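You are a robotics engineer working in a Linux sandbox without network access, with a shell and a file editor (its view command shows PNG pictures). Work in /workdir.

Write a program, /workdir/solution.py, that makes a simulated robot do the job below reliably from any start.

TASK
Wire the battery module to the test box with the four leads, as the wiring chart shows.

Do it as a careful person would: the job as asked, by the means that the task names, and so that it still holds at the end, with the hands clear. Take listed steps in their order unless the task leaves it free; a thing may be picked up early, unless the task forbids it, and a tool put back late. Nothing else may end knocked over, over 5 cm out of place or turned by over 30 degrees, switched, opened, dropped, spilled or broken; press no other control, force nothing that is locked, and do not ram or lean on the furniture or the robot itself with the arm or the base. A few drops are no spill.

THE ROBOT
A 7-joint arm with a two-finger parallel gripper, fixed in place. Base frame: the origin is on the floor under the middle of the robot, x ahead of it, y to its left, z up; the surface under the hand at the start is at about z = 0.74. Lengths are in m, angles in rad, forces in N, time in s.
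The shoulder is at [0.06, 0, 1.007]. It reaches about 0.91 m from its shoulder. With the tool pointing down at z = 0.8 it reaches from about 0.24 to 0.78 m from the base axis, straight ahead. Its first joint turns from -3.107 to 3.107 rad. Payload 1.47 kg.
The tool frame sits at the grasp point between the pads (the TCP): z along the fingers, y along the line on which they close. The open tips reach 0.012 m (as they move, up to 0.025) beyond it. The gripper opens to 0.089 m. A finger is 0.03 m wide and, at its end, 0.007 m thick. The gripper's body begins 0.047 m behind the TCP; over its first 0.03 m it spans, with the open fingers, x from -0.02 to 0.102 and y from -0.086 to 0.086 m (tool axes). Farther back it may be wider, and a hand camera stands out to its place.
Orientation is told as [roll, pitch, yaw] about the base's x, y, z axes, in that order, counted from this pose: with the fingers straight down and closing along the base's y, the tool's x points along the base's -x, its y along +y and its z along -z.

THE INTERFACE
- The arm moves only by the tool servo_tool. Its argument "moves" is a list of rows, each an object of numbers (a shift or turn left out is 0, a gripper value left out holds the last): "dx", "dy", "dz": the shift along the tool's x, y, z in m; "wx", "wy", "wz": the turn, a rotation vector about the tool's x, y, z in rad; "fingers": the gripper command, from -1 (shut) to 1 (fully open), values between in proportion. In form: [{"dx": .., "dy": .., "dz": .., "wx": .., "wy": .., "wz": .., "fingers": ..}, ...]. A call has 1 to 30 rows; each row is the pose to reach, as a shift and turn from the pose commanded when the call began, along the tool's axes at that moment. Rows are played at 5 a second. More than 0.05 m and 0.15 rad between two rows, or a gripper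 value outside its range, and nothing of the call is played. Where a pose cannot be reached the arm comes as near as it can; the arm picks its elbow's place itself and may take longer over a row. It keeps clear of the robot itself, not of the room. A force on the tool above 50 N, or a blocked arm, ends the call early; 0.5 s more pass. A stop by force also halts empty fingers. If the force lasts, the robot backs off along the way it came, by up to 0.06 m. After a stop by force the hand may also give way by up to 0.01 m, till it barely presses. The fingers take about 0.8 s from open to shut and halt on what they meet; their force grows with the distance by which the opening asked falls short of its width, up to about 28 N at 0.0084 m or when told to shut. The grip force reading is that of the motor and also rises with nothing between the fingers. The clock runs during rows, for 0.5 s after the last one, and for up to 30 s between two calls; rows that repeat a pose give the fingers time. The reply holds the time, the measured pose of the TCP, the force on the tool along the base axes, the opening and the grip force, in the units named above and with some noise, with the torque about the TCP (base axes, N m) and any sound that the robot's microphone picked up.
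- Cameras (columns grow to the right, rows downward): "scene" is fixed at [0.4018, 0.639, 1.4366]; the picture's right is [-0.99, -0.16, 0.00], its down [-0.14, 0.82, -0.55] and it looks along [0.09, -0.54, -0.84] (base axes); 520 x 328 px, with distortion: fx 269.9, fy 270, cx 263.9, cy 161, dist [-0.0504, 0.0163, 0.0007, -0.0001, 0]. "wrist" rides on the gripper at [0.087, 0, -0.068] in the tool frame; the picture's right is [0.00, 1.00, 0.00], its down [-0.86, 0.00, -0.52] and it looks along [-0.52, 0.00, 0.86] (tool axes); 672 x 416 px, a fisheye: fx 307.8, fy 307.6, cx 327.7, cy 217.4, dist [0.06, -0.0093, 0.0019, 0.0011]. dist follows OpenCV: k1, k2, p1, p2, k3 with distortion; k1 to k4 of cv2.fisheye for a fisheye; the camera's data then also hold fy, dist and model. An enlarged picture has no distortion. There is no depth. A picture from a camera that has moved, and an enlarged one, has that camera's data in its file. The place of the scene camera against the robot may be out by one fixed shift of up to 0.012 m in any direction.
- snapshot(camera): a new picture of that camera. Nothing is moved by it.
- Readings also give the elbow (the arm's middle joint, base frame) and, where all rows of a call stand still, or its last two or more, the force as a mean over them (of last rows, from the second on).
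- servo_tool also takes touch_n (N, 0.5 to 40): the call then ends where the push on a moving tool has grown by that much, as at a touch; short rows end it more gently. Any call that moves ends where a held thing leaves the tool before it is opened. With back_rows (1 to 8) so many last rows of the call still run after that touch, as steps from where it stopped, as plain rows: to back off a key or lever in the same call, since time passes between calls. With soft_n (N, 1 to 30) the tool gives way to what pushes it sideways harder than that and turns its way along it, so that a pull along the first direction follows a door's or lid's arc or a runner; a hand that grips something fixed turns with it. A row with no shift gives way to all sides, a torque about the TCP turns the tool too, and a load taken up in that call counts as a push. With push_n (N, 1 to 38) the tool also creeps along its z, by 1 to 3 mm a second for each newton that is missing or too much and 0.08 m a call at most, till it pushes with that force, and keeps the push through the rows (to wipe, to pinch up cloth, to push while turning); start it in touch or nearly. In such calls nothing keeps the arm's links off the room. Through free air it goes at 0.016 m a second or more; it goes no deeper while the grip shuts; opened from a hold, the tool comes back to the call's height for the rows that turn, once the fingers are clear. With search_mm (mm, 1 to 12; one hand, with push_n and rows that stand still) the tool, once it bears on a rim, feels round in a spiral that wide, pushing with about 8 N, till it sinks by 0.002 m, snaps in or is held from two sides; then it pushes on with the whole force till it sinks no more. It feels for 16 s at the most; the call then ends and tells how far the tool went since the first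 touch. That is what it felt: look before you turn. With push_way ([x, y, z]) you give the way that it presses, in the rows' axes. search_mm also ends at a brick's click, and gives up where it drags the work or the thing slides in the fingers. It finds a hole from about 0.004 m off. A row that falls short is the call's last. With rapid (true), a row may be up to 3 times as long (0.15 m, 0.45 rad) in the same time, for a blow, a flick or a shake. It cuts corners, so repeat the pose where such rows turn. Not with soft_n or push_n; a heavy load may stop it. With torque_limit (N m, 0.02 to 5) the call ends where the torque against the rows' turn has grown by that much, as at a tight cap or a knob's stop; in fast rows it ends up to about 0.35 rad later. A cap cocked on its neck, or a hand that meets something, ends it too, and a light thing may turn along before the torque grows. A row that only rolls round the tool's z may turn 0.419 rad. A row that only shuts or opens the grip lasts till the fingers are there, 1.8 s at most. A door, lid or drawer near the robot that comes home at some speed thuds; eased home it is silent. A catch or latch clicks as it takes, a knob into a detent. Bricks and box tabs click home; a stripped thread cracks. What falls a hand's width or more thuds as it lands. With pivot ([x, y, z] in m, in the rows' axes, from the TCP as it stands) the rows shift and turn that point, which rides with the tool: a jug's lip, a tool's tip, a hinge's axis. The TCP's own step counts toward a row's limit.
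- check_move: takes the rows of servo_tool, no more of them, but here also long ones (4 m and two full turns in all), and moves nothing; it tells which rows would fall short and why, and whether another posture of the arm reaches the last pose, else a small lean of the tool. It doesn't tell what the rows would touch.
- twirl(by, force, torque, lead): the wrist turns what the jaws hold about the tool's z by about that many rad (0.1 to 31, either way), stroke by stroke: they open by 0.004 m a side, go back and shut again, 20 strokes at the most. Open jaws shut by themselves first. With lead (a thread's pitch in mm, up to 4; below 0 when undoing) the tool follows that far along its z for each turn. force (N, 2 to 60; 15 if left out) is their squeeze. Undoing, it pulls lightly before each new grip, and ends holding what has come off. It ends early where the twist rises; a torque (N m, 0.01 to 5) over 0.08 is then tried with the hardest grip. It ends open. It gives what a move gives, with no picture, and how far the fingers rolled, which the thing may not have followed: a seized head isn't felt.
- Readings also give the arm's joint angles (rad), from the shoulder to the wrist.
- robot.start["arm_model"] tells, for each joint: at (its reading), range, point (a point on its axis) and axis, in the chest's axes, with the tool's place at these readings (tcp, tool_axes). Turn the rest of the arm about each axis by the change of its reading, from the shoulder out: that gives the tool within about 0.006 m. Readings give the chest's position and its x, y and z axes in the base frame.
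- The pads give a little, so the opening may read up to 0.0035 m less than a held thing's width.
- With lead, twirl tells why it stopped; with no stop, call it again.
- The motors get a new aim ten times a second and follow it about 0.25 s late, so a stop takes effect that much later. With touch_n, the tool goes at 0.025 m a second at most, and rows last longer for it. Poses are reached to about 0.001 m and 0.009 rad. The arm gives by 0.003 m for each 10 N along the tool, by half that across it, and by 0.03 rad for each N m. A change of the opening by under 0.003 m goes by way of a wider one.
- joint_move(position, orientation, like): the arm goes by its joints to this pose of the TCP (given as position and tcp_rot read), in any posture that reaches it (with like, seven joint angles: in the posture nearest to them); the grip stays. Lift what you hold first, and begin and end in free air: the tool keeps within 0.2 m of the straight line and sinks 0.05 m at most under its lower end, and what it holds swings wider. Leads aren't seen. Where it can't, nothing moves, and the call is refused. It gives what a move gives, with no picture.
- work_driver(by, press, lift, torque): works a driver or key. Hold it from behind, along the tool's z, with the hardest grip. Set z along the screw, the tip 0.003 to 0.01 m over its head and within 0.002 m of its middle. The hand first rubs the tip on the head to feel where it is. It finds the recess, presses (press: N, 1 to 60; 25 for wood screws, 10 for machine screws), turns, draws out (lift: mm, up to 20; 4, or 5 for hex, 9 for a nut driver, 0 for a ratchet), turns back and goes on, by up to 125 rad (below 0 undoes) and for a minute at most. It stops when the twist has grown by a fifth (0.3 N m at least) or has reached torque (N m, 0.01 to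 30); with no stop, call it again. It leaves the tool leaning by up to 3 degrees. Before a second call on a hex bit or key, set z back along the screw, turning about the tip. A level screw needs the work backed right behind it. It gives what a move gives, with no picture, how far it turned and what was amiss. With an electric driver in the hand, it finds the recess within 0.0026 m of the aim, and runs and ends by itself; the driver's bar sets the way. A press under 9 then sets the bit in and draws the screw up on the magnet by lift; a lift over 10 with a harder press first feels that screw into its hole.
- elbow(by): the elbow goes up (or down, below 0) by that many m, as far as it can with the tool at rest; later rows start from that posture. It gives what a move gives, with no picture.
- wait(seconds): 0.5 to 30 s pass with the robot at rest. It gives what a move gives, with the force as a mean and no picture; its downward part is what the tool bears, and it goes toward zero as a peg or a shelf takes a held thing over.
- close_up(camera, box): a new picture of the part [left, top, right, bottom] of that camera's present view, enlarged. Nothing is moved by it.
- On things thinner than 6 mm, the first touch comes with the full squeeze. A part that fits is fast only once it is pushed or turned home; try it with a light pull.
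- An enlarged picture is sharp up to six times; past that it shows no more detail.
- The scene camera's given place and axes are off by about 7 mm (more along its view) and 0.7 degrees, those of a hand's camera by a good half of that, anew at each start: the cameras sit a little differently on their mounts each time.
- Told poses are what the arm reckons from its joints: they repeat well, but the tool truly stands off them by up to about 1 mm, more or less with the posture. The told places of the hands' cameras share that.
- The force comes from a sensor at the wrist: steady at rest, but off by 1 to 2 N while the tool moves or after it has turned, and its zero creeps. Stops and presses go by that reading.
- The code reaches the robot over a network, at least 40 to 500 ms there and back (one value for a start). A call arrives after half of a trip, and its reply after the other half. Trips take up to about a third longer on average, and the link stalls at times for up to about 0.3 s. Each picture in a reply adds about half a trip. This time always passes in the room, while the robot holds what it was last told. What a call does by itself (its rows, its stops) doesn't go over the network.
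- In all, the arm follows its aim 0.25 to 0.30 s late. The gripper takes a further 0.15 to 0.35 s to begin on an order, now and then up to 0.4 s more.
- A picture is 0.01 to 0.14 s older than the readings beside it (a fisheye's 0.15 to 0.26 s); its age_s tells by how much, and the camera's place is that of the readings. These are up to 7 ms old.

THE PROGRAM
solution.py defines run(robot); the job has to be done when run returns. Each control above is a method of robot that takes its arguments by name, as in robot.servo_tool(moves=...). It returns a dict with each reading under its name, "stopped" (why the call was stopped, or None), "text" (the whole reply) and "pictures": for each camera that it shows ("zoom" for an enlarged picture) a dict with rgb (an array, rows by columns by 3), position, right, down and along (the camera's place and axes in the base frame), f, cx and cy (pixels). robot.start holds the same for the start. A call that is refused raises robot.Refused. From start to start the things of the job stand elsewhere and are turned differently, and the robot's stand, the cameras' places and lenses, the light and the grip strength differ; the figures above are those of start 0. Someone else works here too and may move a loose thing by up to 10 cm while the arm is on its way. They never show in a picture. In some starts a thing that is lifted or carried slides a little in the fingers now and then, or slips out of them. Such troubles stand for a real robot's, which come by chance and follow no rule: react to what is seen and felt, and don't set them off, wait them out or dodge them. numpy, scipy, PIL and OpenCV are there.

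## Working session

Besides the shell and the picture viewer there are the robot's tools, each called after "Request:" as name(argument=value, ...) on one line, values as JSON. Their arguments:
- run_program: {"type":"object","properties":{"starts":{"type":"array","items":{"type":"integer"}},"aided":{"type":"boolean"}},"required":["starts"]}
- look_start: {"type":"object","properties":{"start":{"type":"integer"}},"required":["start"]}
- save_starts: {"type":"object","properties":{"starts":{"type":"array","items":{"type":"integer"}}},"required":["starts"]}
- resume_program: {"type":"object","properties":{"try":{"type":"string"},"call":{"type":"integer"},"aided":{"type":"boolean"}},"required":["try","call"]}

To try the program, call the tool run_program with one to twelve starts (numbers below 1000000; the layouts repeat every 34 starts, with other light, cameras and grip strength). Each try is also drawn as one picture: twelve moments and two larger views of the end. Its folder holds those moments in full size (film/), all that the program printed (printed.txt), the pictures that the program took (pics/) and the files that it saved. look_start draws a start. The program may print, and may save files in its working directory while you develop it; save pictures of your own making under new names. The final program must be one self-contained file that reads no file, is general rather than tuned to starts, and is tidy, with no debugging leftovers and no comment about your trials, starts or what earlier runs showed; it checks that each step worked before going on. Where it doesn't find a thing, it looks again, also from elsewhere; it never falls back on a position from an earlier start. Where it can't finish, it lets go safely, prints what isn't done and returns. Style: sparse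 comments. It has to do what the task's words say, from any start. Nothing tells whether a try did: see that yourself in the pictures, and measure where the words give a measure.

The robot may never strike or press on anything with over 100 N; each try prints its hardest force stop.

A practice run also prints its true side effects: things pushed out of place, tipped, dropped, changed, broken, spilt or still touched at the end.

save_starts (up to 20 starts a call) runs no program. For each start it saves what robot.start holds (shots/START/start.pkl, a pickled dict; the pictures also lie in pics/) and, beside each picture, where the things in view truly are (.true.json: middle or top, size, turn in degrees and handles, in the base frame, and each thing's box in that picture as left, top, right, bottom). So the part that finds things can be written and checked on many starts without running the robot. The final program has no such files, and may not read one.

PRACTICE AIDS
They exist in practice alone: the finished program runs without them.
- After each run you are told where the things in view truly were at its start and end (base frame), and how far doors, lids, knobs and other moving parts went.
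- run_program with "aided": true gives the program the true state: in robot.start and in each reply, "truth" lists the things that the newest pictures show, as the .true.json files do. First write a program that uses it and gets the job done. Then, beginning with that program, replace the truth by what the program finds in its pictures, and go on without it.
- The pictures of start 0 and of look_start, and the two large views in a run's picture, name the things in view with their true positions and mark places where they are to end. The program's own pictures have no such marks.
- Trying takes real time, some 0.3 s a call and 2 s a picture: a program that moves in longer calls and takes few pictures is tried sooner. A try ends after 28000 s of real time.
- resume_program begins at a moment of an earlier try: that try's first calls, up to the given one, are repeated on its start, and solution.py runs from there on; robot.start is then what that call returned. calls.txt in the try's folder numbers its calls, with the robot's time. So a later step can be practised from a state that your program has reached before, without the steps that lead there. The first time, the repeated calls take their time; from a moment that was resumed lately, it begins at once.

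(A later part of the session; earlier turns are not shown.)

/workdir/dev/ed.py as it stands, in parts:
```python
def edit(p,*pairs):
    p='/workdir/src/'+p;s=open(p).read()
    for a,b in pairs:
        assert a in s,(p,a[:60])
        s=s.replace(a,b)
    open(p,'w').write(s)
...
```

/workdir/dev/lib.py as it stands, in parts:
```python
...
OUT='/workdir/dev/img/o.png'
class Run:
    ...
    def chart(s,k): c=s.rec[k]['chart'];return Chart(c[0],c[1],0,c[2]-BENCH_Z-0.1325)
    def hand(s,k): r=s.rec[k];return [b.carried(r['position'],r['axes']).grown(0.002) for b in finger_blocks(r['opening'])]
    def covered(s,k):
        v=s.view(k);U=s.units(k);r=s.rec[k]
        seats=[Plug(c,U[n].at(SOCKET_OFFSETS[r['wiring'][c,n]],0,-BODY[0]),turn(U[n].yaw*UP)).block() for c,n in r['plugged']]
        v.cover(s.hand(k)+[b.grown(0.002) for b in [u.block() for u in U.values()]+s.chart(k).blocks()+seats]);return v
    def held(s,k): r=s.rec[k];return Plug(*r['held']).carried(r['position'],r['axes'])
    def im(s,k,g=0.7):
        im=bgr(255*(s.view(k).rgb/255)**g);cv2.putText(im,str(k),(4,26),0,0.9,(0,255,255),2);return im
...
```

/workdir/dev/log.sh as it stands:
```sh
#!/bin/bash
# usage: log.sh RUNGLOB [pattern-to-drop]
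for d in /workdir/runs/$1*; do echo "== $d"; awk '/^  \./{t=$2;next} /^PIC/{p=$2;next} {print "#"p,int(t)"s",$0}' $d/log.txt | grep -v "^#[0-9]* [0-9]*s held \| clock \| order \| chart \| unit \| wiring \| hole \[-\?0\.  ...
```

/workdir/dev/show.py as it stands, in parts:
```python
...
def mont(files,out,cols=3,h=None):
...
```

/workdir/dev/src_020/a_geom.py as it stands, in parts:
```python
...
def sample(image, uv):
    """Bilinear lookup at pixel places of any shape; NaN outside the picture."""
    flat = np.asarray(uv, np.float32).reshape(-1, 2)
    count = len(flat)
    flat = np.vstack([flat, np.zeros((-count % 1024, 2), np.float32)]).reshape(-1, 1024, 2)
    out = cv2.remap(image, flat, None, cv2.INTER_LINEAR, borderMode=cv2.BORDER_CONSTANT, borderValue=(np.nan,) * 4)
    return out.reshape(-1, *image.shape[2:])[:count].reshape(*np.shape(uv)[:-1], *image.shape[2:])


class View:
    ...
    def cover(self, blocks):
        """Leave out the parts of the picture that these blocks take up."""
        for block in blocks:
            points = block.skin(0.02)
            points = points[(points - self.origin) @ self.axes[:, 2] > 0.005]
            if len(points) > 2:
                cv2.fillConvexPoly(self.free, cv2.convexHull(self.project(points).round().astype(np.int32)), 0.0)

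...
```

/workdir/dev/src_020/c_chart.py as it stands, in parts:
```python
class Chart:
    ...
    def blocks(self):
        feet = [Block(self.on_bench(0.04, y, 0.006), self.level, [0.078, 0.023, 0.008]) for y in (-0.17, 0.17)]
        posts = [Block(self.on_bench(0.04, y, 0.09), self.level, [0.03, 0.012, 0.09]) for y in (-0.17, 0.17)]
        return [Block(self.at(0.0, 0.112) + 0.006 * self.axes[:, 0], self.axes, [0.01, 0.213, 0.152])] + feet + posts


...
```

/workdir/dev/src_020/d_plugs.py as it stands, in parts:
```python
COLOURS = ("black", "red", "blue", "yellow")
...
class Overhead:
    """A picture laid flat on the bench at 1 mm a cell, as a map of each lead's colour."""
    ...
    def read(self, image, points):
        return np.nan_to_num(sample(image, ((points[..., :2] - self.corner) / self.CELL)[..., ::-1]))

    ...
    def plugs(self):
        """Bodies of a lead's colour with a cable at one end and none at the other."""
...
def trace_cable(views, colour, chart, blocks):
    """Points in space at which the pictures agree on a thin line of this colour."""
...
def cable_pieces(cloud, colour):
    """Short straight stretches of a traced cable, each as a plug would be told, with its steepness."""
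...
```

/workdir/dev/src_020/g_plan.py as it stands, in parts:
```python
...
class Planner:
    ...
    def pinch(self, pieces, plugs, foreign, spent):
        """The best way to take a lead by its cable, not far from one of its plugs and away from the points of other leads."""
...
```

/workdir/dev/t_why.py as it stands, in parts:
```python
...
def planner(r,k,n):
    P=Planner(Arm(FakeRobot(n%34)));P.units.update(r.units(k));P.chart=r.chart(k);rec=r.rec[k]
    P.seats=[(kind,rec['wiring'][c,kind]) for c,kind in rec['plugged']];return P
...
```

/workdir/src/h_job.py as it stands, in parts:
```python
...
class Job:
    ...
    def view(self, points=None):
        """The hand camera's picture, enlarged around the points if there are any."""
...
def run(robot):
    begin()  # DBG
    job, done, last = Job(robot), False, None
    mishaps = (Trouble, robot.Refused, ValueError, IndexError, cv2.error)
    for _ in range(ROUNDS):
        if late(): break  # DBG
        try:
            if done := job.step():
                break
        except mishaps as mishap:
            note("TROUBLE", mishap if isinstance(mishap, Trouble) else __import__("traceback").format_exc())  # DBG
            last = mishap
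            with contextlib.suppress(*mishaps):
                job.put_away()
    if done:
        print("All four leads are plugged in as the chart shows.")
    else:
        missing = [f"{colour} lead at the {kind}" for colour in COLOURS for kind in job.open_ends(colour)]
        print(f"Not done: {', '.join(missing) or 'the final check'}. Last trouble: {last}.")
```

Request:
run_program(starts=[102,104,105,106,108,111,112,113,114,115,117,118])

```text
start 102: the program ran to its end; ended at 770 s after 263 calls; force stops 0; side effects: none; picture: runs/020_start102/film.png
truly, at the start (base frame, m): red test lead middle [0.418, 0.479, 0.742]; red test plug middle [0.565, 0.437, 0.746], turned -114.0 degrees; red test plug middle [0.547, 0.396, 0.746], turned -114.0 degrees; black test lead middle [0.356, 0.24, 0.742]; black test plug middle [0.467, 0.345, 0.746], turned -55.0 degrees; black test plug middle [0.492, 0.309, 0.746], turned -55.0 degrees; yellow test lead middle [0.54, -0.266, 0.742]; yellow test plug middle [0.684, -0.224, 0.746], turned -120.0 degrees; yellow test plug middle [0.661, -0.262, 0.746], turned -120.0 degrees; blue test lead middle [0.541, -0.442, 0.742]; blue test plug middle [0.686, -0.391, 0.746], turned -79.0 degrees; blue test plug middle [0.695, -0.435, 0.746], turned -79.0 degrees; test box middle [0.527, -0.125, 0.798], turned -104.0 degrees; battery module middle [0.531, 0.15, 0.784], turned -103.0 degrees
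truly, at the end (base frame, m): red test lead middle [0.355, 0.084, 0.767]; red test plug middle [0.461, 0.191, 0.785], turned -102.0 degrees; red test plug middle [0.468, -0.036, 0.785], turned -104.0 degrees; black test lead middle [0.33, 0.007, 0.759]; black test plug middle [0.439, 0.097, 0.785], turned -102.0 degrees; black test plug middle [0.457, -0.082, 0.785], turned -104.0 degrees; yellow test lead middle [0.381, 0.064, 0.777]; yellow test plug middle [0.471, 0.238, 0.785], turned -103.0 degrees; yellow test plug middle [0.445, -0.129, 0.785], turned -104.0 degrees; blue test lead middle [0.435, -0.035, 0.806]; blue test plug middle [0.434, -0.176, 0.785], turned -104.0 degrees; blue test plug middle [0.45, 0.144, 0.785], turned -103.0 degrees; test box middle [0.527, -0.125, 0.798], turned -104.0 degrees; battery module middle [0.531, 0.15, 0.784], turned -103.0 degrees
All four leads are plugged in as the chart shows.

start 104: the program ran to its end; ended at 1022 s after 323 calls; force stops 0; side effects: none; picture: runs/020_start104/film.png
truly, at the start (base frame, m): red test lead middle [0.561, 0.374, 0.742]; red test plug middle [0.713, 0.392, 0.746], turned -92.0 degrees; red test plug middle [0.712, 0.348, 0.746], turned -92.0 degrees; black test lead middle [0.561, 0.223, 0.743]; black test plug middle [0.674, 0.19, 0.746], turned -65.0 degrees; black test plug middle [0.693, 0.151, 0.746], turned -65.0 degrees; yellow test lead middle [0.538, -0.394, 0.742]; yellow test plug middle [0.69, -0.373, 0.746], turned -90.0 degrees; yellow test plug middle [0.69, -0.417, 0.746], turned -91.0 degrees; blue test lead middle [0.634, -0.414, 0.748]; blue test plug middle [0.763, -0.331, 0.746], turned -66.0 degrees; blue test plug middle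 [0.781, -0.372, 0.746], turned -66.0 degrees; test box middle [0.598, -0.203, 0.798], turned -125.0 degrees; battery module middle [0.556, 0.068, 0.784], turned -92.0 degrees
truly, at the end (base frame, m): red test lead middle [0.418, -0.012, 0.773]; red test plug middle [0.479, 0.095, 0.785], turned -92.0 degrees; red test plug middle [0.577, -0.099, 0.785], turned 54.0 degrees; black test lead middle [0.393, -0.064, 0.77]; black test plug middle [0.476, -0.001, 0.785], turned -92.0 degrees; black test plug middle [0.551, -0.139, 0.785], turned 54.0 degrees; yellow test lead middle [0.418, 0.002, 0.767]; yellow test plug middle [0.481, 0.143, 0.785], turned -92.0 degrees; yellow test plug middle [0.523, -0.178, 0.785], turned -126.0 degrees; blue test lead middle [0.372, -0.079, 0.76]; blue test plug middle [0.495, -0.217, 0.785], turned -126.0 degrees; blue test plug middle [0.478, 0.046, 0.785], turned -91.0 degrees; test box middle [0.601, -0.204, 0.798], turned -126.0 degrees; battery module middle [0.556, 0.068, 0.784], turned -92.0 degrees
All four leads are plugged in as the chart shows.

start 105: the program ran to its end; ended at 673 s after 249 calls; force stops 0; side effects: none; picture: runs/020_start105/film.png
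truly, at the start (base frame, m): red test lead middle [0.421, 0.464, 0.742]; red test plug middle [0.574, 0.448, 0.746], turned -104.0 degrees; red test plug middle [0.563, 0.405, 0.746], turned -104.0 degrees; black test lead middle [0.452, 0.348, 0.742]; black test plug middle [0.605, 0.355, 0.746], turned -95.0 degrees; black test plug middle [0.601, 0.311, 0.746], turned -95.0 degrees; yellow test lead middle [0.447, -0.319, 0.742]; yellow test plug middle [0.591, -0.267, 0.746], turned -78.0 degrees; yellow test plug middle [0.6, -0.31, 0.746], turned -78.0 degrees; blue test lead middle [0.464, -0.553, 0.742]; blue test plug middle [0.575, -0.447, 0.746], turned -55.0 degrees; blue test plug middle [0.601, -0.483, 0.746], turned -55.0 degrees; battery module middle [0.552, 0.133, 0.784], turned -91.0 degrees
truly, at the end (base frame, m): red test lead middle [0.376, 0.046, 0.761]; red test plug middle [0.475, 0.158, 0.785], turned -90.0 degrees; red test plug middle [0.418, -0.063, 0.785], turned 103.0 degrees; black test lead middle [0.352, -0.025, 0.755]; black test plug middle [0.429, -0.11, 0.785], turned -77.0 degrees; black test plug middle [0.473, 0.062, 0.785], turned -90.0 degrees; yellow test lead middle [0.385, 0.023, 0.769]; yellow test plug middle [0.475, 0.206, 0.785], turned -90.0 degrees; yellow test plug middle [0.44, -0.156, 0.785], turned -78.0 degrees; blue test lead middle [0.395, -0.077, 0.78]; blue test plug middle [0.45, -0.203, 0.785], turned -78.0 degrees; blue test plug middle [0.474, 0.11, 0.785], turned -90.0 degrees; test box middle [0.51, -0.116, 0.798], turned -77.0 degrees; battery module middle [0.552, 0.133, 0.784], turned -91.0 degrees
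All four leads are plugged in as the chart shows.

start 106: the program ran to its end; ended at 979 s after 352 calls; force stops 0; side effects: none; picture: runs/020_start106/film.png
truly, at the start (base frame, m): red test lead middle [0.488, 0.364, 0.743]; red test plug middle [0.591, 0.476, 0.746], turned -52.0 degrees; red test plug middle [0.62, 0.442, 0.746], turned -51.0 degrees; black test lead middle [0.417, 0.395, 0.742]; black test plug middle [0.564, 0.367, 0.747], turned -109.0 degrees; black test plug middle [0.559, 0.33, 0.747], turned -108.0 degrees; yellow test lead middle [0.546, -0.286, 0.742]; yellow test plug middle [0.699, -0.291, 0.746], turned -100.0 degrees; yellow test plug middle [0.691, -0.334, 0.746], turned -100.0 degrees; blue test lead middle [0.417, -0.396, 0.741]; blue test plug middle [0.569, -0.41, 0.746], turned -103.0 degrees; blue test plug middle [0.559, -0.453, 0.746], turned -103.0 degrees; test box middle [0.617, -0.104, 0.798], turned -88.0 degrees
truly, at the end (base frame, m): red test lead middle [0.465, 0.04, 0.756]; red test plug middle [0.531, 0.187, 0.785], turned -90.0 degrees; red test plug middle [0.537, -0.035, 0.785], turned -88.0 degrees; black test lead middle [0.399, -0.006, 0.747]; black test plug middle [0.529, 0.091, 0.785], turned -90.0 degrees; black test plug middle [0.538, -0.083, 0.785], turned -88.0 degrees; yellow test lead middle [0.45, 0.044, 0.758]; yellow test plug middle [0.532, 0.235, 0.785], turned -91.0 degrees; yellow test plug middle [0.539, -0.131, 0.785], turned -89.0 degrees; blue test lead middle [0.45, -0.018, 0.764]; blue test plug middle [0.53, 0.139, 0.785], turned -91.0 degrees; blue test plug middle [0.54, -0.178, 0.785], turned -89.0 degrees; test box middle [0.617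, -0.104, 0.798], turned -88.0 degrees; battery module middle [0.608, 0.162, 0.784], turned -91.0 degrees
All four leads are plugged in as the chart shows.

start 108: the program ran to its end; ended at 1860 s after 553 calls; force stops 0; side effects: none; picture: runs/020_start108/film.png
truly, at the start (base frame, m): red test lead middle [0.606, 0.566, 0.742]; red test plug middle [0.75, 0.515, 0.746], turned -118.0 degrees; red test plug middle [0.73, 0.476, 0.746], turned -118.0 degrees; black test lead middle [0.662, 0.335, 0.742]; black test plug middle [0.801, 0.399, 0.746], turned -74.0 degrees; yellow test lead middle [0.571, -0.314, 0.742]; yellow test plug middle [0.716, -0.261, 0.746], turned -78.0 degrees; yellow test plug middle [0.723, -0.304, 0.746], turned -82.0 degrees; blue test lead middle [0.482, -0.349, 0.742]; blue test plug middle [0.627, -0.357, 0.747], turned -105.0 degrees; blue test plug middle [0.635, -0.394, 0.746], turned -98.0 degrees
truly, at the end (base frame, m): red test lead middle [0.606, 0.566, 0.742]; red test plug middle [0.75, 0.515, 0.746], turned -118.0 degrees; red test plug middle [0.73, 0.476, 0.746], turned -118.0 degrees; black test lead middle [0.544, 0.087, 0.758]; black test plug middle [0.676, 0.145, 0.786], turned -103.0 degrees; black test plug middle [0.684, -0.03, 0.785], turned -108.0 degrees; yellow test lead middle [0.6, 0.12, 0.767]; yellow test plug middle [0.669, -0.075, 0.785], turned -109.0 degrees; blue test lead middle [0.573, 0.053, 0.757]; blue test plug middle [0.654, -0.121, 0.785], turned -109.0 degrees; battery module middle [0.768, 0.198, 0.784], turned -103.0 degrees; notepad middle [0.97, 0.49, 0.744], turned -3.0 degrees
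Not done: red lead at the module, red lead at the box. Last trouble: OpenCV(4.12.0) /io/opencv/modules/imgproc/src/imgwarp.cpp:1703: error: (-215:Assertion failed) !_map1.empty() in function 'remap'
.

start 111: the program ran to its end; ended at 720 s after 251 calls; force stops 0; side effects: none; picture: runs/020_start111/film.png
truly, at the start (base frame, m): red test lead middle [0.516, 0.516, 0.742]; red test plug middle [0.665, 0.484, 0.746], turned -110.0 degrees; red test plug middle [0.65, 0.443, 0.746], turned -110.0 degrees; black test lead middle [0.526, 0.389, 0.742]; black test plug middle [0.672, 0.343, 0.746], turned -116.0 degrees; black test plug middle [0.653, 0.303, 0.746], turned -116.0 degrees; yellow test lead middle [0.608, -0.39, 0.743]; blue test lead middle [0.594, -0.351, 0.744]; blue test plug middle [0.745, -0.381, 0.747], turned -111.0 degrees; blue test plug middle [0.73, -0.423, 0.747], turned -109.0 degrees; battery module middle [0.605, 0.135, 0.784], turned -90.0 degrees; test box middle [0.604, -0.118, 0.798], turned -74.0 degrees
truly, at the end (base frame, m): red test lead middle [0.501, 0.07, 0.765]; red test plug middle [0.51, -0.07, 0.785], turned -74.0 degrees; red test plug middle [0.527, 0.159, 0.785], turned -90.0 degrees; black test lead middle [0.41, -0.035, 0.761]; black test plug middle [0.527, 0.063, 0.785], turned -90.0 degrees; black test plug middle [0.523, -0.116, 0.785], turned -74.0 degrees; yellow test lead middle [0.458, 0.014, 0.773]; yellow test plug middle [0.527, 0.207, 0.785], turned 93.0 degrees; yellow test plug middle [0.536, -0.162, 0.785], turned -74.0 degrees; blue test lead middle [0.483, -0.081, 0.777]; blue test plug middle [0.527, 0.111, 0.785], turned -90.0 degrees; blue test plug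 middle [0.549, -0.208, 0.785], turned -75.0 degrees; test box middle [0.604, -0.117, 0.798], turned -74.0 degrees; battery module middle [0.605, 0.135, 0.784], turned -90.0 degrees
All four leads are plugged in as the chart shows.

start 112: the program ran to its end; ended at 614 s after 243 calls; force stops 0; side effects: none; picture: runs/020_start112/film.png
truly, at the start (base frame, m): red test lead middle [0.517, 0.473, 0.744]; red test plug middle [0.669, 0.492, 0.746], turned -91.0 degrees; red test plug middle [0.668, 0.447, 0.747], turned -89.0 degrees; black test lead middle [0.612, 0.405, 0.742]; black test plug middle [0.748, 0.333, 0.746], turned -126.0 degrees; black test plug middle [0.722, 0.297, 0.746], turned -126.0 degrees; yellow test lead middle [0.494, -0.249, 0.742]; yellow test plug middle [0.64, -0.296, 0.746], turned -116.0 degrees; yellow test plug middle [0.62, -0.336, 0.746], turned -116.0 degrees; blue test lead middle [0.441, -0.496, 0.742]; blue test plug middle [0.562, -0.4, 0.746], turned -60.0 degrees; blue test plug middle [0.584, -0.438, 0.746], turned -60.0 degrees
truly, at the end (base frame, m): red test lead middle [0.461, 0.046, 0.756]; red test plug middle [0.593, -0.059, 0.785], turned -97.0 degrees; red test plug middle [0.577, 0.149, 0.785], turned -92.0 degrees; black test lead middle [0.446, -0.023, 0.757]; black test plug middle [0.587, -0.107, 0.785], turned -97.0 degrees; black test plug middle [0.573, 0.053, 0.785], turned -92.0 degrees; yellow test lead middle [0.499, 0.026, 0.775]; yellow test plug middle [0.578, 0.197, 0.785], turned -92.0 degrees; yellow test plug middle [0.582, -0.154, 0.785], turned -97.0 degrees; blue test lead middle [0.469, -0.047, 0.763]; blue test plug middle [0.576, -0.202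, 0.785], turned -97.0 degrees; blue test plug middle [0.575, 0.101, 0.785], turned -92.0 degrees; test box middle [0.662, -0.14, 0.798], turned -97.0 degrees; battery module middle [0.654, 0.122, 0.784], turned -92.0 degrees
All four leads are plugged in as the chart shows.

start 113: the program ran to its end; ended at 655 s after 239 calls; force stops 0; side effects: none; picture: runs/020_start113/film.png
truly, at the start (base frame, m): red test lead middle [0.365, 0.401, 0.741]; red test plug middle [0.517, 0.416, 0.746], turned -93.0 degrees; red test plug middle [0.515, 0.372, 0.746], turned -93.0 degrees; black test lead middle [0.525, 0.325, 0.742]; black test plug middle [0.68, 0.303, 0.746], turned -124.0 degrees; yellow test lead middle [0.446, -0.358, 0.742]; yellow test plug middle [0.599, -0.342, 0.746], turned -92.0 degrees; yellow test plug middle [0.597, -0.386, 0.746], turned -92.0 degrees; blue test lead middle [0.557, -0.426, 0.742]; blue test plug middle [0.706, -0.385, 0.746], turned -111.0 degrees; blue test plug middle [0.69, -0.426, 0.746], turned -111.0 degrees; test box middle [0.565, -0.165, 0.798], turned -107.0 degrees
truly, at the end (base frame, m): red test lead middle [0.407, 0.035, 0.761]; red test plug middle [0.545, 0.118, 0.785], turned -90.0 degrees; red test plug middle [0.511, -0.073, 0.785], turned -108.0 degrees; black test lead middle [0.401, 0.013, 0.761]; black test plug middle [0.497, -0.119, 0.785], turned -108.0 degrees; black test plug middle [0.544, 0.023, 0.785], turned -91.0 degrees; yellow test lead middle [0.433, 0.016, 0.773]; yellow test plug middle [0.546, 0.167, 0.785], turned -91.0 degrees; yellow test plug middle [0.483, -0.165, 0.785], turned -108.0 degrees; blue test lead middle [0.4, -0.046, 0.767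]; blue test plug middle [0.545, 0.07, 0.785], turned 90.0 degrees; blue test plug middle [0.469, -0.211, 0.785], turned -108.0 degrees; test box middle [0.565, -0.165, 0.798], turned -107.0 degrees; battery module middle [0.623, 0.094, 0.784], turned -91.0 degrees
All four leads are plugged in as the chart shows.

start 114: the program ran to its end; ended at 850 s after 286 calls; force stops 0; side effects: none; picture: runs/020_start114/film.png
truly, at the start (base frame, m): red test lead middle [0.457, 0.412, 0.742]; red test plug middle [0.593, 0.483, 0.746], turned -71.0 degrees; red test plug middle [0.607, 0.441, 0.746], turned -71.0 degrees; black test lead middle [0.613, 0.449, 0.743]; yellow test lead middle [0.509, -0.269, 0.742]; yellow test plug middle [0.662, -0.261, 0.746], turned -95.0 degrees; yellow test plug middle [0.658, -0.305, 0.746], turned -95.0 degrees; blue test lead middle [0.69, -0.297, 0.742]; blue test plug middle [0.795, -0.22, 0.746], turned -125.0 degrees; blue test plug middle [0.77, -0.257, 0.746], turned -125.0 degrees; test box middle [0.661, -0.064, 0.798], turned -100.0 degrees
truly, at the end (base frame, m): red test lead middle [0.473, 0.137, 0.756]; red test plug middle [0.597, 0.021, 0.785], turned -101.0 degrees; red test plug middle [0.593, 0.245, 0.785], turned -88.0 degrees; black test lead middle [0.484, 0.035, 0.758]; black test plug middle [0.597, 0.149, 0.785], turned -87.0 degrees; black test plug middle [0.588, -0.026, 0.785], turned -101.0 degrees; yellow test lead middle [0.507, 0.114, 0.77]; yellow test plug middle [0.592, 0.293, 0.785], turned -88.0 degrees; yellow test plug middle [0.58, -0.073, 0.785], turned -101.0 degrees; blue test lead middle [0.528, 0.036, 0.777]; blue test plug middle [0.595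, 0.197, 0.785], turned 92.0 degrees; blue test plug middle [0.571, -0.12, 0.785], turned -101.0 degrees; test box middle [0.661, -0.064, 0.798], turned -100.0 degrees; battery module middle [0.672, 0.224, 0.784], turned -88.0 degrees
All four leads are plugged in as the chart shows.

start 115: the program ran to its end; ended at 1438 s after 550 calls; force stops 0; side effects: none; picture: runs/020_start115/film.png
truly, at the start (base frame, m): red test lead middle [0.529, 0.454, 0.742]; red test plug middle [0.682, 0.446, 0.746], turned -101.0 degrees; red test plug middle [0.673, 0.403, 0.746], turned -101.0 degrees; black test lead middle [0.554, 0.313, 0.742]; black test plug middle [0.706, 0.331, 0.746], turned -92.0 degrees; black test plug middle [0.705, 0.287, 0.746], turned -92.0 degrees; yellow test lead middle [0.701, -0.3, 0.742]; blue test lead middle [0.523, -0.435, 0.742]; blue test plug middle [0.674, -0.41, 0.746], turned -89.0 degrees; blue test plug middle [0.675, -0.454, 0.746], turned -89.0 degrees
truly, at the end (base frame, m): red test lead middle [0.54, 0.071, 0.757]; red test plug middle [0.643, -0.042, 0.785], turned -99.0 degrees; red test plug middle [0.687, 0.144, 0.785], turned -75.0 degrees; black test lead middle [0.558, -0.035, 0.763]; black test plug middle [0.712, 0.051, 0.785], turned -75.0 degrees; black test plug middle [0.636, -0.089, 0.785], turned -99.0 degrees; yellow test lead middle [0.701, -0.3, 0.742]; yellow test plug middle [0.857, -0.299, 0.746], turned -113.0 degrees; yellow test plug middle [0.84, -0.339, 0.746], turned -113.0 degrees; blue test lead middle [0.566, -0.029, 0.774]; blue test plug middle [0.7, 0.098, 0.785], turned -75.0 degrees; blue test plug middle [0.622, -0.184, 0.785], turned -99.0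 degrees; test box middle [0.71, -0.125, 0.798], turned -99.0 degrees
Not done: yellow lead at the module, yellow lead at the box. Last trouble: OpenCV(4.12.0) /io/opencv/modules/imgproc/src/imgwarp.cpp:1703: error: (-215:Assertion failed) !_map1.empty() in function 'remap'
.

start 117: the program ran to its end; ended at 692 s after 244 calls; force stops 0; side effects: none; picture: runs/020_start117/film.png
truly, at the start (base frame, m): red test lead middle [0.531, 0.556, 0.742]; red test plug middle [0.666, 0.485, 0.746], turned -126.0 degrees; red test plug middle [0.64, 0.45, 0.746], turned -126.0 degrees; black test lead middle [0.393, 0.373, 0.742]; black test plug middle [0.539, 0.327, 0.746], turned -116.0 degrees; black test plug middle [0.52, 0.287, 0.746], turned -116.0 degrees; yellow test lead middle [0.646, -0.347, 0.742]; yellow test plug middle [0.749, -0.249, 0.746], turned -56.0 degrees; yellow test plug middle [0.774, -0.286, 0.746], turned -56.0 degrees; blue test lead middle [0.445, -0.371, 0.742]; blue test plug middle [0.591, -0.418, 0.746], turned -116.0 degrees; blue test plug middle [0.572, -0.458, 0.746], turned -116.0 degrees; battery module middle [0.536, 0.123, 0.784], turned -82.0 degrees
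truly, at the end (base frame, m): red test lead middle [0.379, 0.031, 0.756]; red test plug middle [0.549, -0.058, 0.785], turned -117.0 degrees; red test plug middle [0.455, 0.136, 0.785], turned -82.0 degrees; black test lead middle [0.372, -0.039, 0.759]; black test plug middle [0.468, 0.041, 0.785], turned -82.0 degrees; black test plug middle [0.528, -0.1, 0.785], turned 53.0 degrees; yellow test lead middle [0.443, -0.008, 0.784]; yellow test plug middle [0.506, -0.143, 0.785], turned -117.0 degrees; yellow test plug middle [0.449, 0.184, 0.785], turned -83.0 degrees; blue test lead middle [0.366, -0.054, 0.755]; blue test plug middle [0.462, 0.088, 0.785], turned -82.0 degrees; blue test plug middle [0.484, -0.186, 0.785], turned -117.0 degrees; test box middle [0.586, -0.157, 0.798], turned -117.0 degrees; battery module middle [0.536, 0.123, 0.784], turned -82.0 degrees
All four leads are plugged in as the chart shows.

start 118: the program ran to its end; ended at 1042 s after 375 calls; force stops 0; side effects: none; picture: runs/020_start118/film.png
truly, at the start (base frame, m): red test lead middle [0.56, 0.388, 0.742]; red test plug middle [0.712, 0.4, 0.746], turned -93.0 degrees; red test plug middle [0.71, 0.356, 0.746], turned -93.0 degrees; black test lead middle [0.457, 0.343, 0.742]; black test plug middle [0.607, 0.317, 0.746], turned -107.0 degrees; black test plug middle [0.594, 0.275, 0.746], turned -109.0 degrees; yellow test lead middle [0.531, -0.451, 0.744]; yellow test plug middle [0.654, -0.361, 0.746], turned -61.0 degrees; yellow test plug middle [0.676, -0.398, 0.746], turned -67.0 degrees; blue test lead middle [0.516, -0.417, 0.743]; blue test plug middle [0.665, -0.449, 0.747], turned -112.0 degrees; blue test plug middle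 [0.651, -0.491, 0.746], turned -107.0 degrees; battery module middle [0.53, 0.082, 0.784], turned -75.0 degrees; test box middle [0.613, -0.2, 0.798], turned -111.0 degrees
truly, at the end (base frame, m): red test lead middle [0.4, -0.03, 0.747]; red test plug middle [0.566, -0.105, 0.785], turned -111.0 degrees; red test plug middle [0.448, 0.085, 0.785], turned -75.0 degrees; black test lead middle [0.413, -0.06, 0.752]; black test plug middle [0.549, -0.149, 0.785], turned -111.0 degrees; black test plug middle [0.473, -0.008, 0.785], turned -74.0 degrees; yellow test lead middle [0.395, -0.047, 0.743]; yellow test plug middle [0.436, 0.131, 0.785], turned 105.0 degrees; yellow test plug middle [0.532, -0.194, 0.785], turned 69.0 degrees; blue test lead middle [0.404, -0.116, 0.758]; blue test plug middle [0.461, 0.038, 0.785], turned 99.0 degrees; blue test plug middle [0.515, -0.239, 0.785], turned -111.0 degrees; test box middle [0.613, -0.2, 0.798], turned -111.0 degrees; battery module middle [0.53, 0.082, 0.784], turned -75.0 degrees
All four leads are plugged in as the chart shows.
```

```bash
cd /workdir; grep -m1 -A14 Traceback runs/020_start115/log.txt | grep -v "^    " | cut -c1-120; for s in 102 104 105 106 111 112 113 114 117 118; do W=140 dev/log.sh 020_start$s " scan\| in \[\| trace \| hole \| grasp \| mount \| pushed \| check \| LANE \| panel [a-z]* \[-\?0\.\(00[0-9]*\)\? \|CHOICE.*True" | sed 's/(.0,.18,.0,.008,.024,.0)/std/; s/\/workdir\/runs\///' | cut -c1-110; done; for s in 108 115; do W=140 dev/log.sh 020_start$s " scan\| in \[\| hole \| grasp \| mount \| pushed \| check \|File\|s   \|cv2.err\|s $" | sed 's/(.0,.18,.0,.008,.024,.0)/std/; s/\/workdir\/runs\///' | cut -c1-110 | head -24; done; grep -h clock runs/020_start1{08,15,04}/log.txt |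 awk '{printf "%s/%s ", $2, $3}' | cut -c1-600
```

```text
TROUBLE Traceback (most recent call last):
  File "solution.py", line 1765, in run
  File "solution.py", line 1754, in step
  File "solution.py", line 1726, in connect
  File "solution.py", line 1650, in fetch
  File "solution.py", line 1638, in cable_points
== 020_start102
#27 513s CHOICE yellow box [.6591 -.2616] (pi,-.06,.0,.008,.024,.0) 1.09 False
#28 536s lay (array([ .5284,-.3767, .7465 ]),(-.6193),(-.0615))
== 020_start104
#16 233s CHOICE black module [.6721 .1898] (pi,-.06,.0,.008,.024,.0) 1.096 False
#17 257s lay (array([.5706,.3206,.7465 ]),(.5119),(.0523))
#32 776s TROUBLE a lead is caught on something
#39 809s UNPLUG yellow box
== 020_start105
== 020_start106
#16 182s TROUBLE the black plug is not where it was seen
#21 214s TROUBLE Traceback (most recent call last):
#21 214s File "solution.py",line 1765,in run
#21 214s if done := job.step():
#21 214s ~~~~~~~~^^
#21 214s File "solution.py",line 1754,in step
#21 214s self.connect()
#21 214s ~~~~~~~~~~~~^^
#21 214s File "solution.py",line 1726,in connect
#21 214s self.fetch(colour)
#21 214s ~~~~~~~~~~^^^^^^^^
#21 214s File "solution.py",line 1650,in fetch
#21 214s foreign = np.vstack([self.cable_points(other) for other in COLOURS if other != colour])
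#21 214s ~~~~~~~~~~~~~~~~~^^^^^^^
#21 214s File "solution.py",line 1638,in cable_points
#21 214s return trace_cable(list(self.views),colour,self.planner.chart,self.planner.blocks())
#21 214s File "solution.py",line 680,in trace_cable
#21 214s seen = np.array([np.linalg.norm(points - v.origin,axis=-1) < sample(d,v.project(points)) for v,d in z
#21 214s ~~~~~~^^^^^^^^^^^^^^^^^^^^^^
#21 214s File "solution.py",line 96,in sample
#21 214s out = cv2.remap(image,flat,None,cv2.INTER_LINEAR,borderMode=cv2.BORDER_CONSTANT,borderValue=(np.nan,)
#21 214s cv2.error: OpenCV(4.12.0) /io/opencv/modules/imgproc/src/imgwarp.cpp:1703: error: (-215:Assertion fai
#21 214s 
#21 214s 
#25 247s TROUBLE Traceback (most recent call last):
#25 247s File "solution.py",line 1765,in run
#25 247s if done := job.step():
#25 247s ~~~~~~~~^^
#25 247s File "solution.py",line 1754,in step
#25 247s self.connect()
#25 247s ~~~~~~~~~~~~^^
#25 247s File "solution.py",line 1726,in connect
#25 247s self.fetch(colour)
#25 247s ~~~~~~~~~~^^^^^^^^
#25 247s File "solution.py",line 1650,in fetch
#25 247s foreign = np.vstack([self.cable_points(other) for other in COLOURS if other != colour])
#25 247s ~~~~~~~~~~~~~~~~~^^^^^^^
#25 247s File "solution.py",line 1638,in cable_points
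#25 247s return trace_cable(list(self.views),colour,self.planner.chart,self.planner.blocks())
#25 247s File "solution.py",line 680,in trace_cable
#25 247s seen = np.array([np.linalg.norm(points - v.origin,axis=-1) < sample(d,v.project(points)) for v,d in z
#25 247s ~~~~~~^^^^^^^^^^^^^^^^^^^^^^
#25 247s File "solution.py",line 96,in sample
#25 247s out = cv2.remap(image,flat,None,cv2.INTER_LINEAR,borderMode=cv2.BORDER_CONSTANT,borderValue=(np.nan,)
#25 247s cv2.error: OpenCV(4.12.0) /io/opencv/modules/imgproc/src/imgwarp.cpp:1703: error: (-215:Assertion fai
#25 247s 
#25 247s 
#29 275s TROUBLE Traceback (most recent call last):
#29 275s File "solution.py",line 1765,in run
#29 275s if done := job.step():
#29 275s ~~~~~~~~^^
#29 275s File "solution.py",line 1754,in step
#29 275s self.connect()
#29 275s ~~~~~~~~~~~~^^
#29 275s File "solution.py",line 1726,in connect
#29 275s self.fetch(colour)
#29 275s ~~~~~~~~~~^^^^^^^^
#29 275s File "solution.py",line 1650,in fetch
#29 275s foreign = np.vstack([self.cable_points(other) for other in COLOURS if other != colour])
#29 275s ~~~~~~~~~~~~~~~~~^^^^^^^
#29 275s File "solution.py",line 1638,in cable_points
#29 275s return trace_cable(list(self.views),colour,self.planner.chart,self.planner.blocks())
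#29 275s File "solution.py",line 680,in trace_cable
#29 275s seen = np.array([np.linalg.norm(points - v.origin,axis=-1) < sample(d,v.project(points)) for v,d in z
#29 275s ~~~~~~^^^^^^^^^^^^^^^^^^^^^^
#29 275s File "solution.py",line 96,in sample
#29 275s out = cv2.remap(image,flat,None,cv2.INTER_LINEAR,borderMode=cv2.BORDER_CONSTANT,borderValue=(np.nan,)
#29 275s cv2.error: OpenCV(4.12.0) /io/opencv/modules/imgproc/src/imgwarp.cpp:1703: error: (-215:Assertion fai
#29 275s 
#29 275s 
#33 307s TROUBLE Traceback (most recent call last):
#33 307s File "solution.py",line 1765,in run
#33 307s if done := job.step():
#33 307s ~~~~~~~~^^
#33 307s File "solution.py",line 1754,in step
#33 307s self.connect()
#33 307s ~~~~~~~~~~~~^^
#33 307s File "solution.py",line 1726,in connect
#33 307s self.fetch(colour)
#33 307s ~~~~~~~~~~^^^^^^^^
#33 307s File "solution.py",line 1650,in fetch
#33 307s foreign = np.vstack([self.cable_points(other) for other in COLOURS if other != colour])
#33 307s ~~~~~~~~~~~~~~~~~^^^^^^^
#33 307s File "solution.py",line 1638,in cable_points
#33 307s return trace_cable(list(self.views),colour,self.planner.chart,self.planner.blocks())
#33 307s File "solution.py",line 680,in trace_cable
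#33 307s seen = np.array([np.linalg.norm(points - v.origin,axis=-1) < sample(d,v.project(points)) for v,d in z
#33 307s ~~~~~~^^^^^^^^^^^^^^^^^^^^^^
#33 307s File "solution.py",line 96,in sample
#33 307s out = cv2.remap(image,flat,None,cv2.INTER_LINEAR,borderMode=cv2.BORDER_CONSTANT,borderValue=(np.nan,)
#33 307s cv2.error: OpenCV(4.12.0) /io/opencv/modules/imgproc/src/imgwarp.cpp:1703: error: (-215:Assertion fai
#33 307s 
#33 307s 
#47 642s FETCH black pinch [.4087 -.085 .7441] -.5975 (.0,.0,.0,.0,.024,.0) .8884
#47 680s TROUBLE the black cable was missed
#51 709s FETCH black pinch [.4051 -.078 .7425] -.8694 (.0,.0,.0,.0,.024,.0) 1.137
== 020_start111
== 020_start112
== 020_start113
== 020_start114
#34 644s TROUBLE Traceback (most recent call last):
#34 644s File "solution.py",line 1765,in run
#34 644s if done := job.step():
#34 644s ~~~~~~~~^^
#34 644s File "solution.py",line 1754,in step
#34 644s self.connect()
#34 644s ~~~~~~~~~~~~^^
#34 644s File "solution.py",line 1726,in connect
#34 644s self.fetch(colour)
#34 644s ~~~~~~~~~~^^^^^^^^
#34 644s File "solution.py",line 1650,in fetch
#34 644s foreign = np.vstack([self.cable_points(other) for other in COLOURS if other != colour])
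#34 644s ~~~~~~~~~~~~~~~~~^^^^^^^
#34 644s File "solution.py",line 1638,in cable_points
#34 644s return trace_cable(list(self.views),colour,self.planner.chart,self.planner.blocks())
#34 644s File "solution.py",line 680,in trace_cable
#34 644s seen = np.array([np.linalg.norm(points - v.origin,axis=-1) < sample(d,v.project(points)) for v,d in z
#34 644s ~~~~~~^^^^^^^^^^^^^^^^^^^^^^
#34 644s File "solution.py",line 96,in sample
#34 644s out = cv2.remap(image,flat,None,cv2.INTER_LINEAR,borderMode=cv2.BORDER_CONSTANT,borderValue=(np.nan,)
#34 644s cv2.error: OpenCV(4.12.0) /io/opencv/modules/imgproc/src/imgwarp.cpp:1703: error: (-215:Assertion fai
#34 644s 
#34 644s 
#41 762s TROUBLE the yellow plug is not where it was seen
== 020_start117
#19 308s TROUBLE the red plug is not where it was seen
== 020_start118
#19 286s TROUBLE the red plug is not where it was seen
#27 494s TROUBLE the yellow plug is not where it was seen
#34 538s FETCH yellow pinch [.4273 -.1907 .8082] -1.051 (.0,.0,.0,.0,.024,.0) 1.06
#34 572s TROUBLE the yellow cable was missed
#38 596s FETCH yellow pinch [.4272 -.1789 .7691] -1.017 (.0,.0,.0,.0,.024,.0) 1.293
#43 794s TROUBLE the yellow plug is not where it was seen
#53 848s UNPLUG yellow module
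== 020_start108
#15 90s TROUBLE Traceback (most recent call last):
#19 128s TROUBLE Traceback (most recent call last):
#23 170s TROUBLE Traceback (most recent call last):
#27 211s TROUBLE Traceback (most recent call last):
#31 255s TROUBLE Traceback (most recent call last):
#35 291s TROUBLE Traceback (most recent call last):
#39 328s TROUBLE Traceback (most recent call last):
#43 363s TROUBLE Traceback (most recent call last):
#43 363s CHOICE black module [.7997 .3996 .7473] (.0,.5,.0,-.002,.024,.0) 2.021 False
#44 388s TROUBLE the black plug is not where it was seen
#48 418s TROUBLE Traceback (most recent call last):
#48 418s CHOICE blue box [.6254 -.3564] std .322 True
#50 487s CHOICE blue module [.6339 -.3934] std .5388 True
#53 572s CHOICE yellow box [.7135 -.2616] std .4283 True
#55 637s CHOICE yellow module [.7224 -.3043] std .5032 True
#62 759s TROUBLE Traceback (most recent call last):
#66 809s TROUBLE Traceback (most recent call last):
#70 859s TROUBLE Traceback (most recent call last):
#74 909s TROUBLE Traceback (most recent call last):
#78 962s TROUBLE Traceback (most recent call last):
#82 1003s CHOICE black module [.7995 .3995 .7475] (.0,.5,.0,-.002,.024,.0) 2.01 False
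#83 1020s TROUBLE the black plug is not where it was seen
#87 1051s trace black 4 79
== 020_start115
#11 56s CHOICE red module [.6718 .4044] std .2103 True
#13 113s CHOICE red box [.6803 .4464] (.0,.28,.0,.004,.024,.0) .2581 True
#16 182s CHOICE black module [.7049 .3311] std .1861 True
#17 205s LANE black [.5707 .3486] [-.41 -.9121 -0.]
#20 298s CHOICE black box [.4915 .2666 .7468] std .1416 True
#22 352s CHOICE blue box [.6732 -.4559] std .0111 True
#24 402s CHOICE blue module [.6725 -.411] std .0586 True
#30 488s TROUBLE Traceback (most recent call last):
#34 525s TROUBLE Traceback (most recent call last):
#38 562s TROUBLE Traceback (most recent call last):
#42 601s CHOICE yellow box [.8369 -.3394 .7467] (pi,-.55,.0,-.002,.02,-.002) 2.15 False
#43 618s TROUBLE there is no room to take the yellow plug
#47 651s TROUBLE Traceback (most recent call last):
#51 683s TROUBLE Traceback (most recent call last):
#55 716s TROUBLE Traceback (most recent call last):
#59 746s TROUBLE Traceback (most recent call last):
#63 781s TROUBLE Traceback (most recent call last):
#67 815s TROUBLE Traceback (most recent call last):
#71 851s TROUBLE Traceback (most recent call last):
#75 888s TROUBLE Traceback (most recent call last):
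#79 917s TROUBLE Traceback (most recent call last):
#83 945s TROUBLE Traceback (most recent call last):
#87 975s TROUBLE Traceback (most recent call last):
0/0 150/29 209/53 268/76 335/102 401/125 451/141 503/161 554/179 582/186 624/202 729/208 865/214 967/220 1127/227 1190/256 1260/287 1341/321 1419/359 1496/389 1562/407 1870/444 1968/446 1978/447 2098/449 2152/477 2215/507 2279/537 2345/565 2407/592 2471/619 2530/646 2592/674 2650/701 2714/730 2777/758 0/0 193/14 310/18 513/23 633/26 721/28 846/29 889/48 942/68 1000/91 1076/114 1117/130 1164/146 1209/161 1255/177 1307/197 1355/216 1410/234 1463/253 1499/264 1537/278 1577/293 1621/309 1660/324 1704/340 1744/355 1787/370 1829/385 1867/400 1907/415 1948/430 1987/443 2029/457 2068/470 2109/485 2149
```

```bash
cd /workdir; cat > /tmp/e.py <<'E'
exec(open('/workdir/dev/ed.py').read())
edit('a_geom.py',("np.zeros((-count % 1024, 2), np.float32)","np.zeros((1024 - count % 1024, 2), np.float32)"))
edit('h_job.py',('__import__("traceback").format_exc())','__import__("traceback").format_exc()[-400:].replace("\\n", "|"))'))
E
python3 /tmp/e.py; cat > dev/t_fetch.py <<'E'
exec(open('/workdir/dev/t_why.py').read().split("if __name__")[0])
for a in sys.argv[1:]:
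    run,colour,k=a.split(':');k=int(k);r=Run(run);P=planner(r,k,int(run.split('start')[1]));V=[];t=time.time()
    for j in range(k-3,k+1): v=r.view(j);v.cover(r.hand(j));V.append(v)
    C={c:trace_cable(V,c,P.chart,P.blocks()) for c in COLOURS};pl=[p for j in (k-1,k) for p in Overhead(r.covered(j),r.chart(j)).plugs() if p.trust>3.8]
    g=P.pinch(cable_pieces(C[colour],colour),pl,np.vstack([C[c] for c in COLOURS if c!=colour]),[])
    print(a,{c:len(x) for c,x in C.items()},g and (g.plug.centre,g.held.args,round(g.cost,2)),round(time.time()-t))
E
python3 dev/t_fetch.py 020_start108:red:15 020_start115:yellow:30 020_start106:black:21 020_start114:blue:34; for x in 106:15:21 118:26:30 108:43:44; do IFS=: read s a b <<<$x; awk -v a=$a -v b=$b '/^PIC/{p=$2} p>=a&&p<=b&&/^(scan|CHOICE|grasp)/{print "#"p,$0}' runs/020_start$s/log.txt | sed 's/0\.\([0-9]\)/.\1/g' | cut -c1-200; done; python3 - <<'E'
exec(open('/workdir/dev/lib.py').read())
a,b,c=Run('020_start106'),Run('020_start118'),Run('020_start108')
mont([a.im(16),a.im(17),a.im(19),b.im(27),b.im(28),b.im(32),c.im(44),b.im(43),b.im(46)],OUT,3,300)
E
```

```text
020_start108:red:15 {'black': 316, 'red': 737, 'blue': 0, 'yellow': 0} (array([0.5041, 0.5992, 0.7425]), (0.0, -0.15, 0.0, 0.0, 0.024, 0.0), np.float64(0.99)) 71
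020_start115:yellow:30 {'black': 287, 'red': 100, 'blue': 334, 'yellow': 461} (array([ 0.682 , -0.3268,  0.7425]), (0.0, 0.0, 0.0, 0.0, 0.024, 0.0), np.float64(0.47)) 18
020_start106:black:21 {'black': 359, 'red': 566, 'blue': 0, 'yellow': 49} (array([ 0.4259, -0.0473,  0.7425]), (0.0, 0.0, 0.0, 0.0, 0.024, 0.0), np.float64(0.67)) 12
020_start114:blue:34 {'black': 264, 'red': 62, 'blue': 299, 'yellow': 453} (array([ 0.5115, -0.0537,  0.77  ]), (0.0, 0.0, 0.0, 0.0, 0.024, 0.0), np.float64(0.45)) 13
#15 CHOICE black module [.5558 .3322 .7465] (.0, .28, .0, .008, .024, .0) .2222 True
#16 scan
#17 scan black[.434 .173] 87 t3.8 q.73; black[.417 .174] 109 t4.1 q.87;
#18 scan black[.418 .174] 111 t4.1 q.80;
#19 scan black[.418 .174] 110 t3.8 q.91; black[.434 .175] 84 t3.6 q.89;
#20 scan black[.436 .174] 86 t4.0 q.78; black[.419 .176] 110 t4.0 q.81;
#21 scan black[.437 .173] 88 t3.7 q.71; black[.42  .175] 110 t3.7 q.87;
#26 CHOICE yellow box [.6706 -.3923 .7465] (.0, .18, .0, .008, .02, -.002) .3249 True
#27 scan
#28 scan
#29 scan
#30 scan yellow[ .558 -.332] -46 t3.8 q.73; yellow[ .568 -.316] -33 t3.9 q.81; yellow[ .487 -.267] 137 t3.4 q.84;
#43 scan red[.728 .479] -26 t4.6 q.91; red[.748 .518] -25 t4.8 q.99; red[.888 .638] 174 t3.3 q.73; black[.8 .4] 17 t4.8 q1.00; black[.812 .358] 15 t4.7 q1.00;
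#43 CHOICE black module [.7997 .3996 .7473] (.0, .5, .0, -.002, .024, .0) 2.021 False
#44 scan
```

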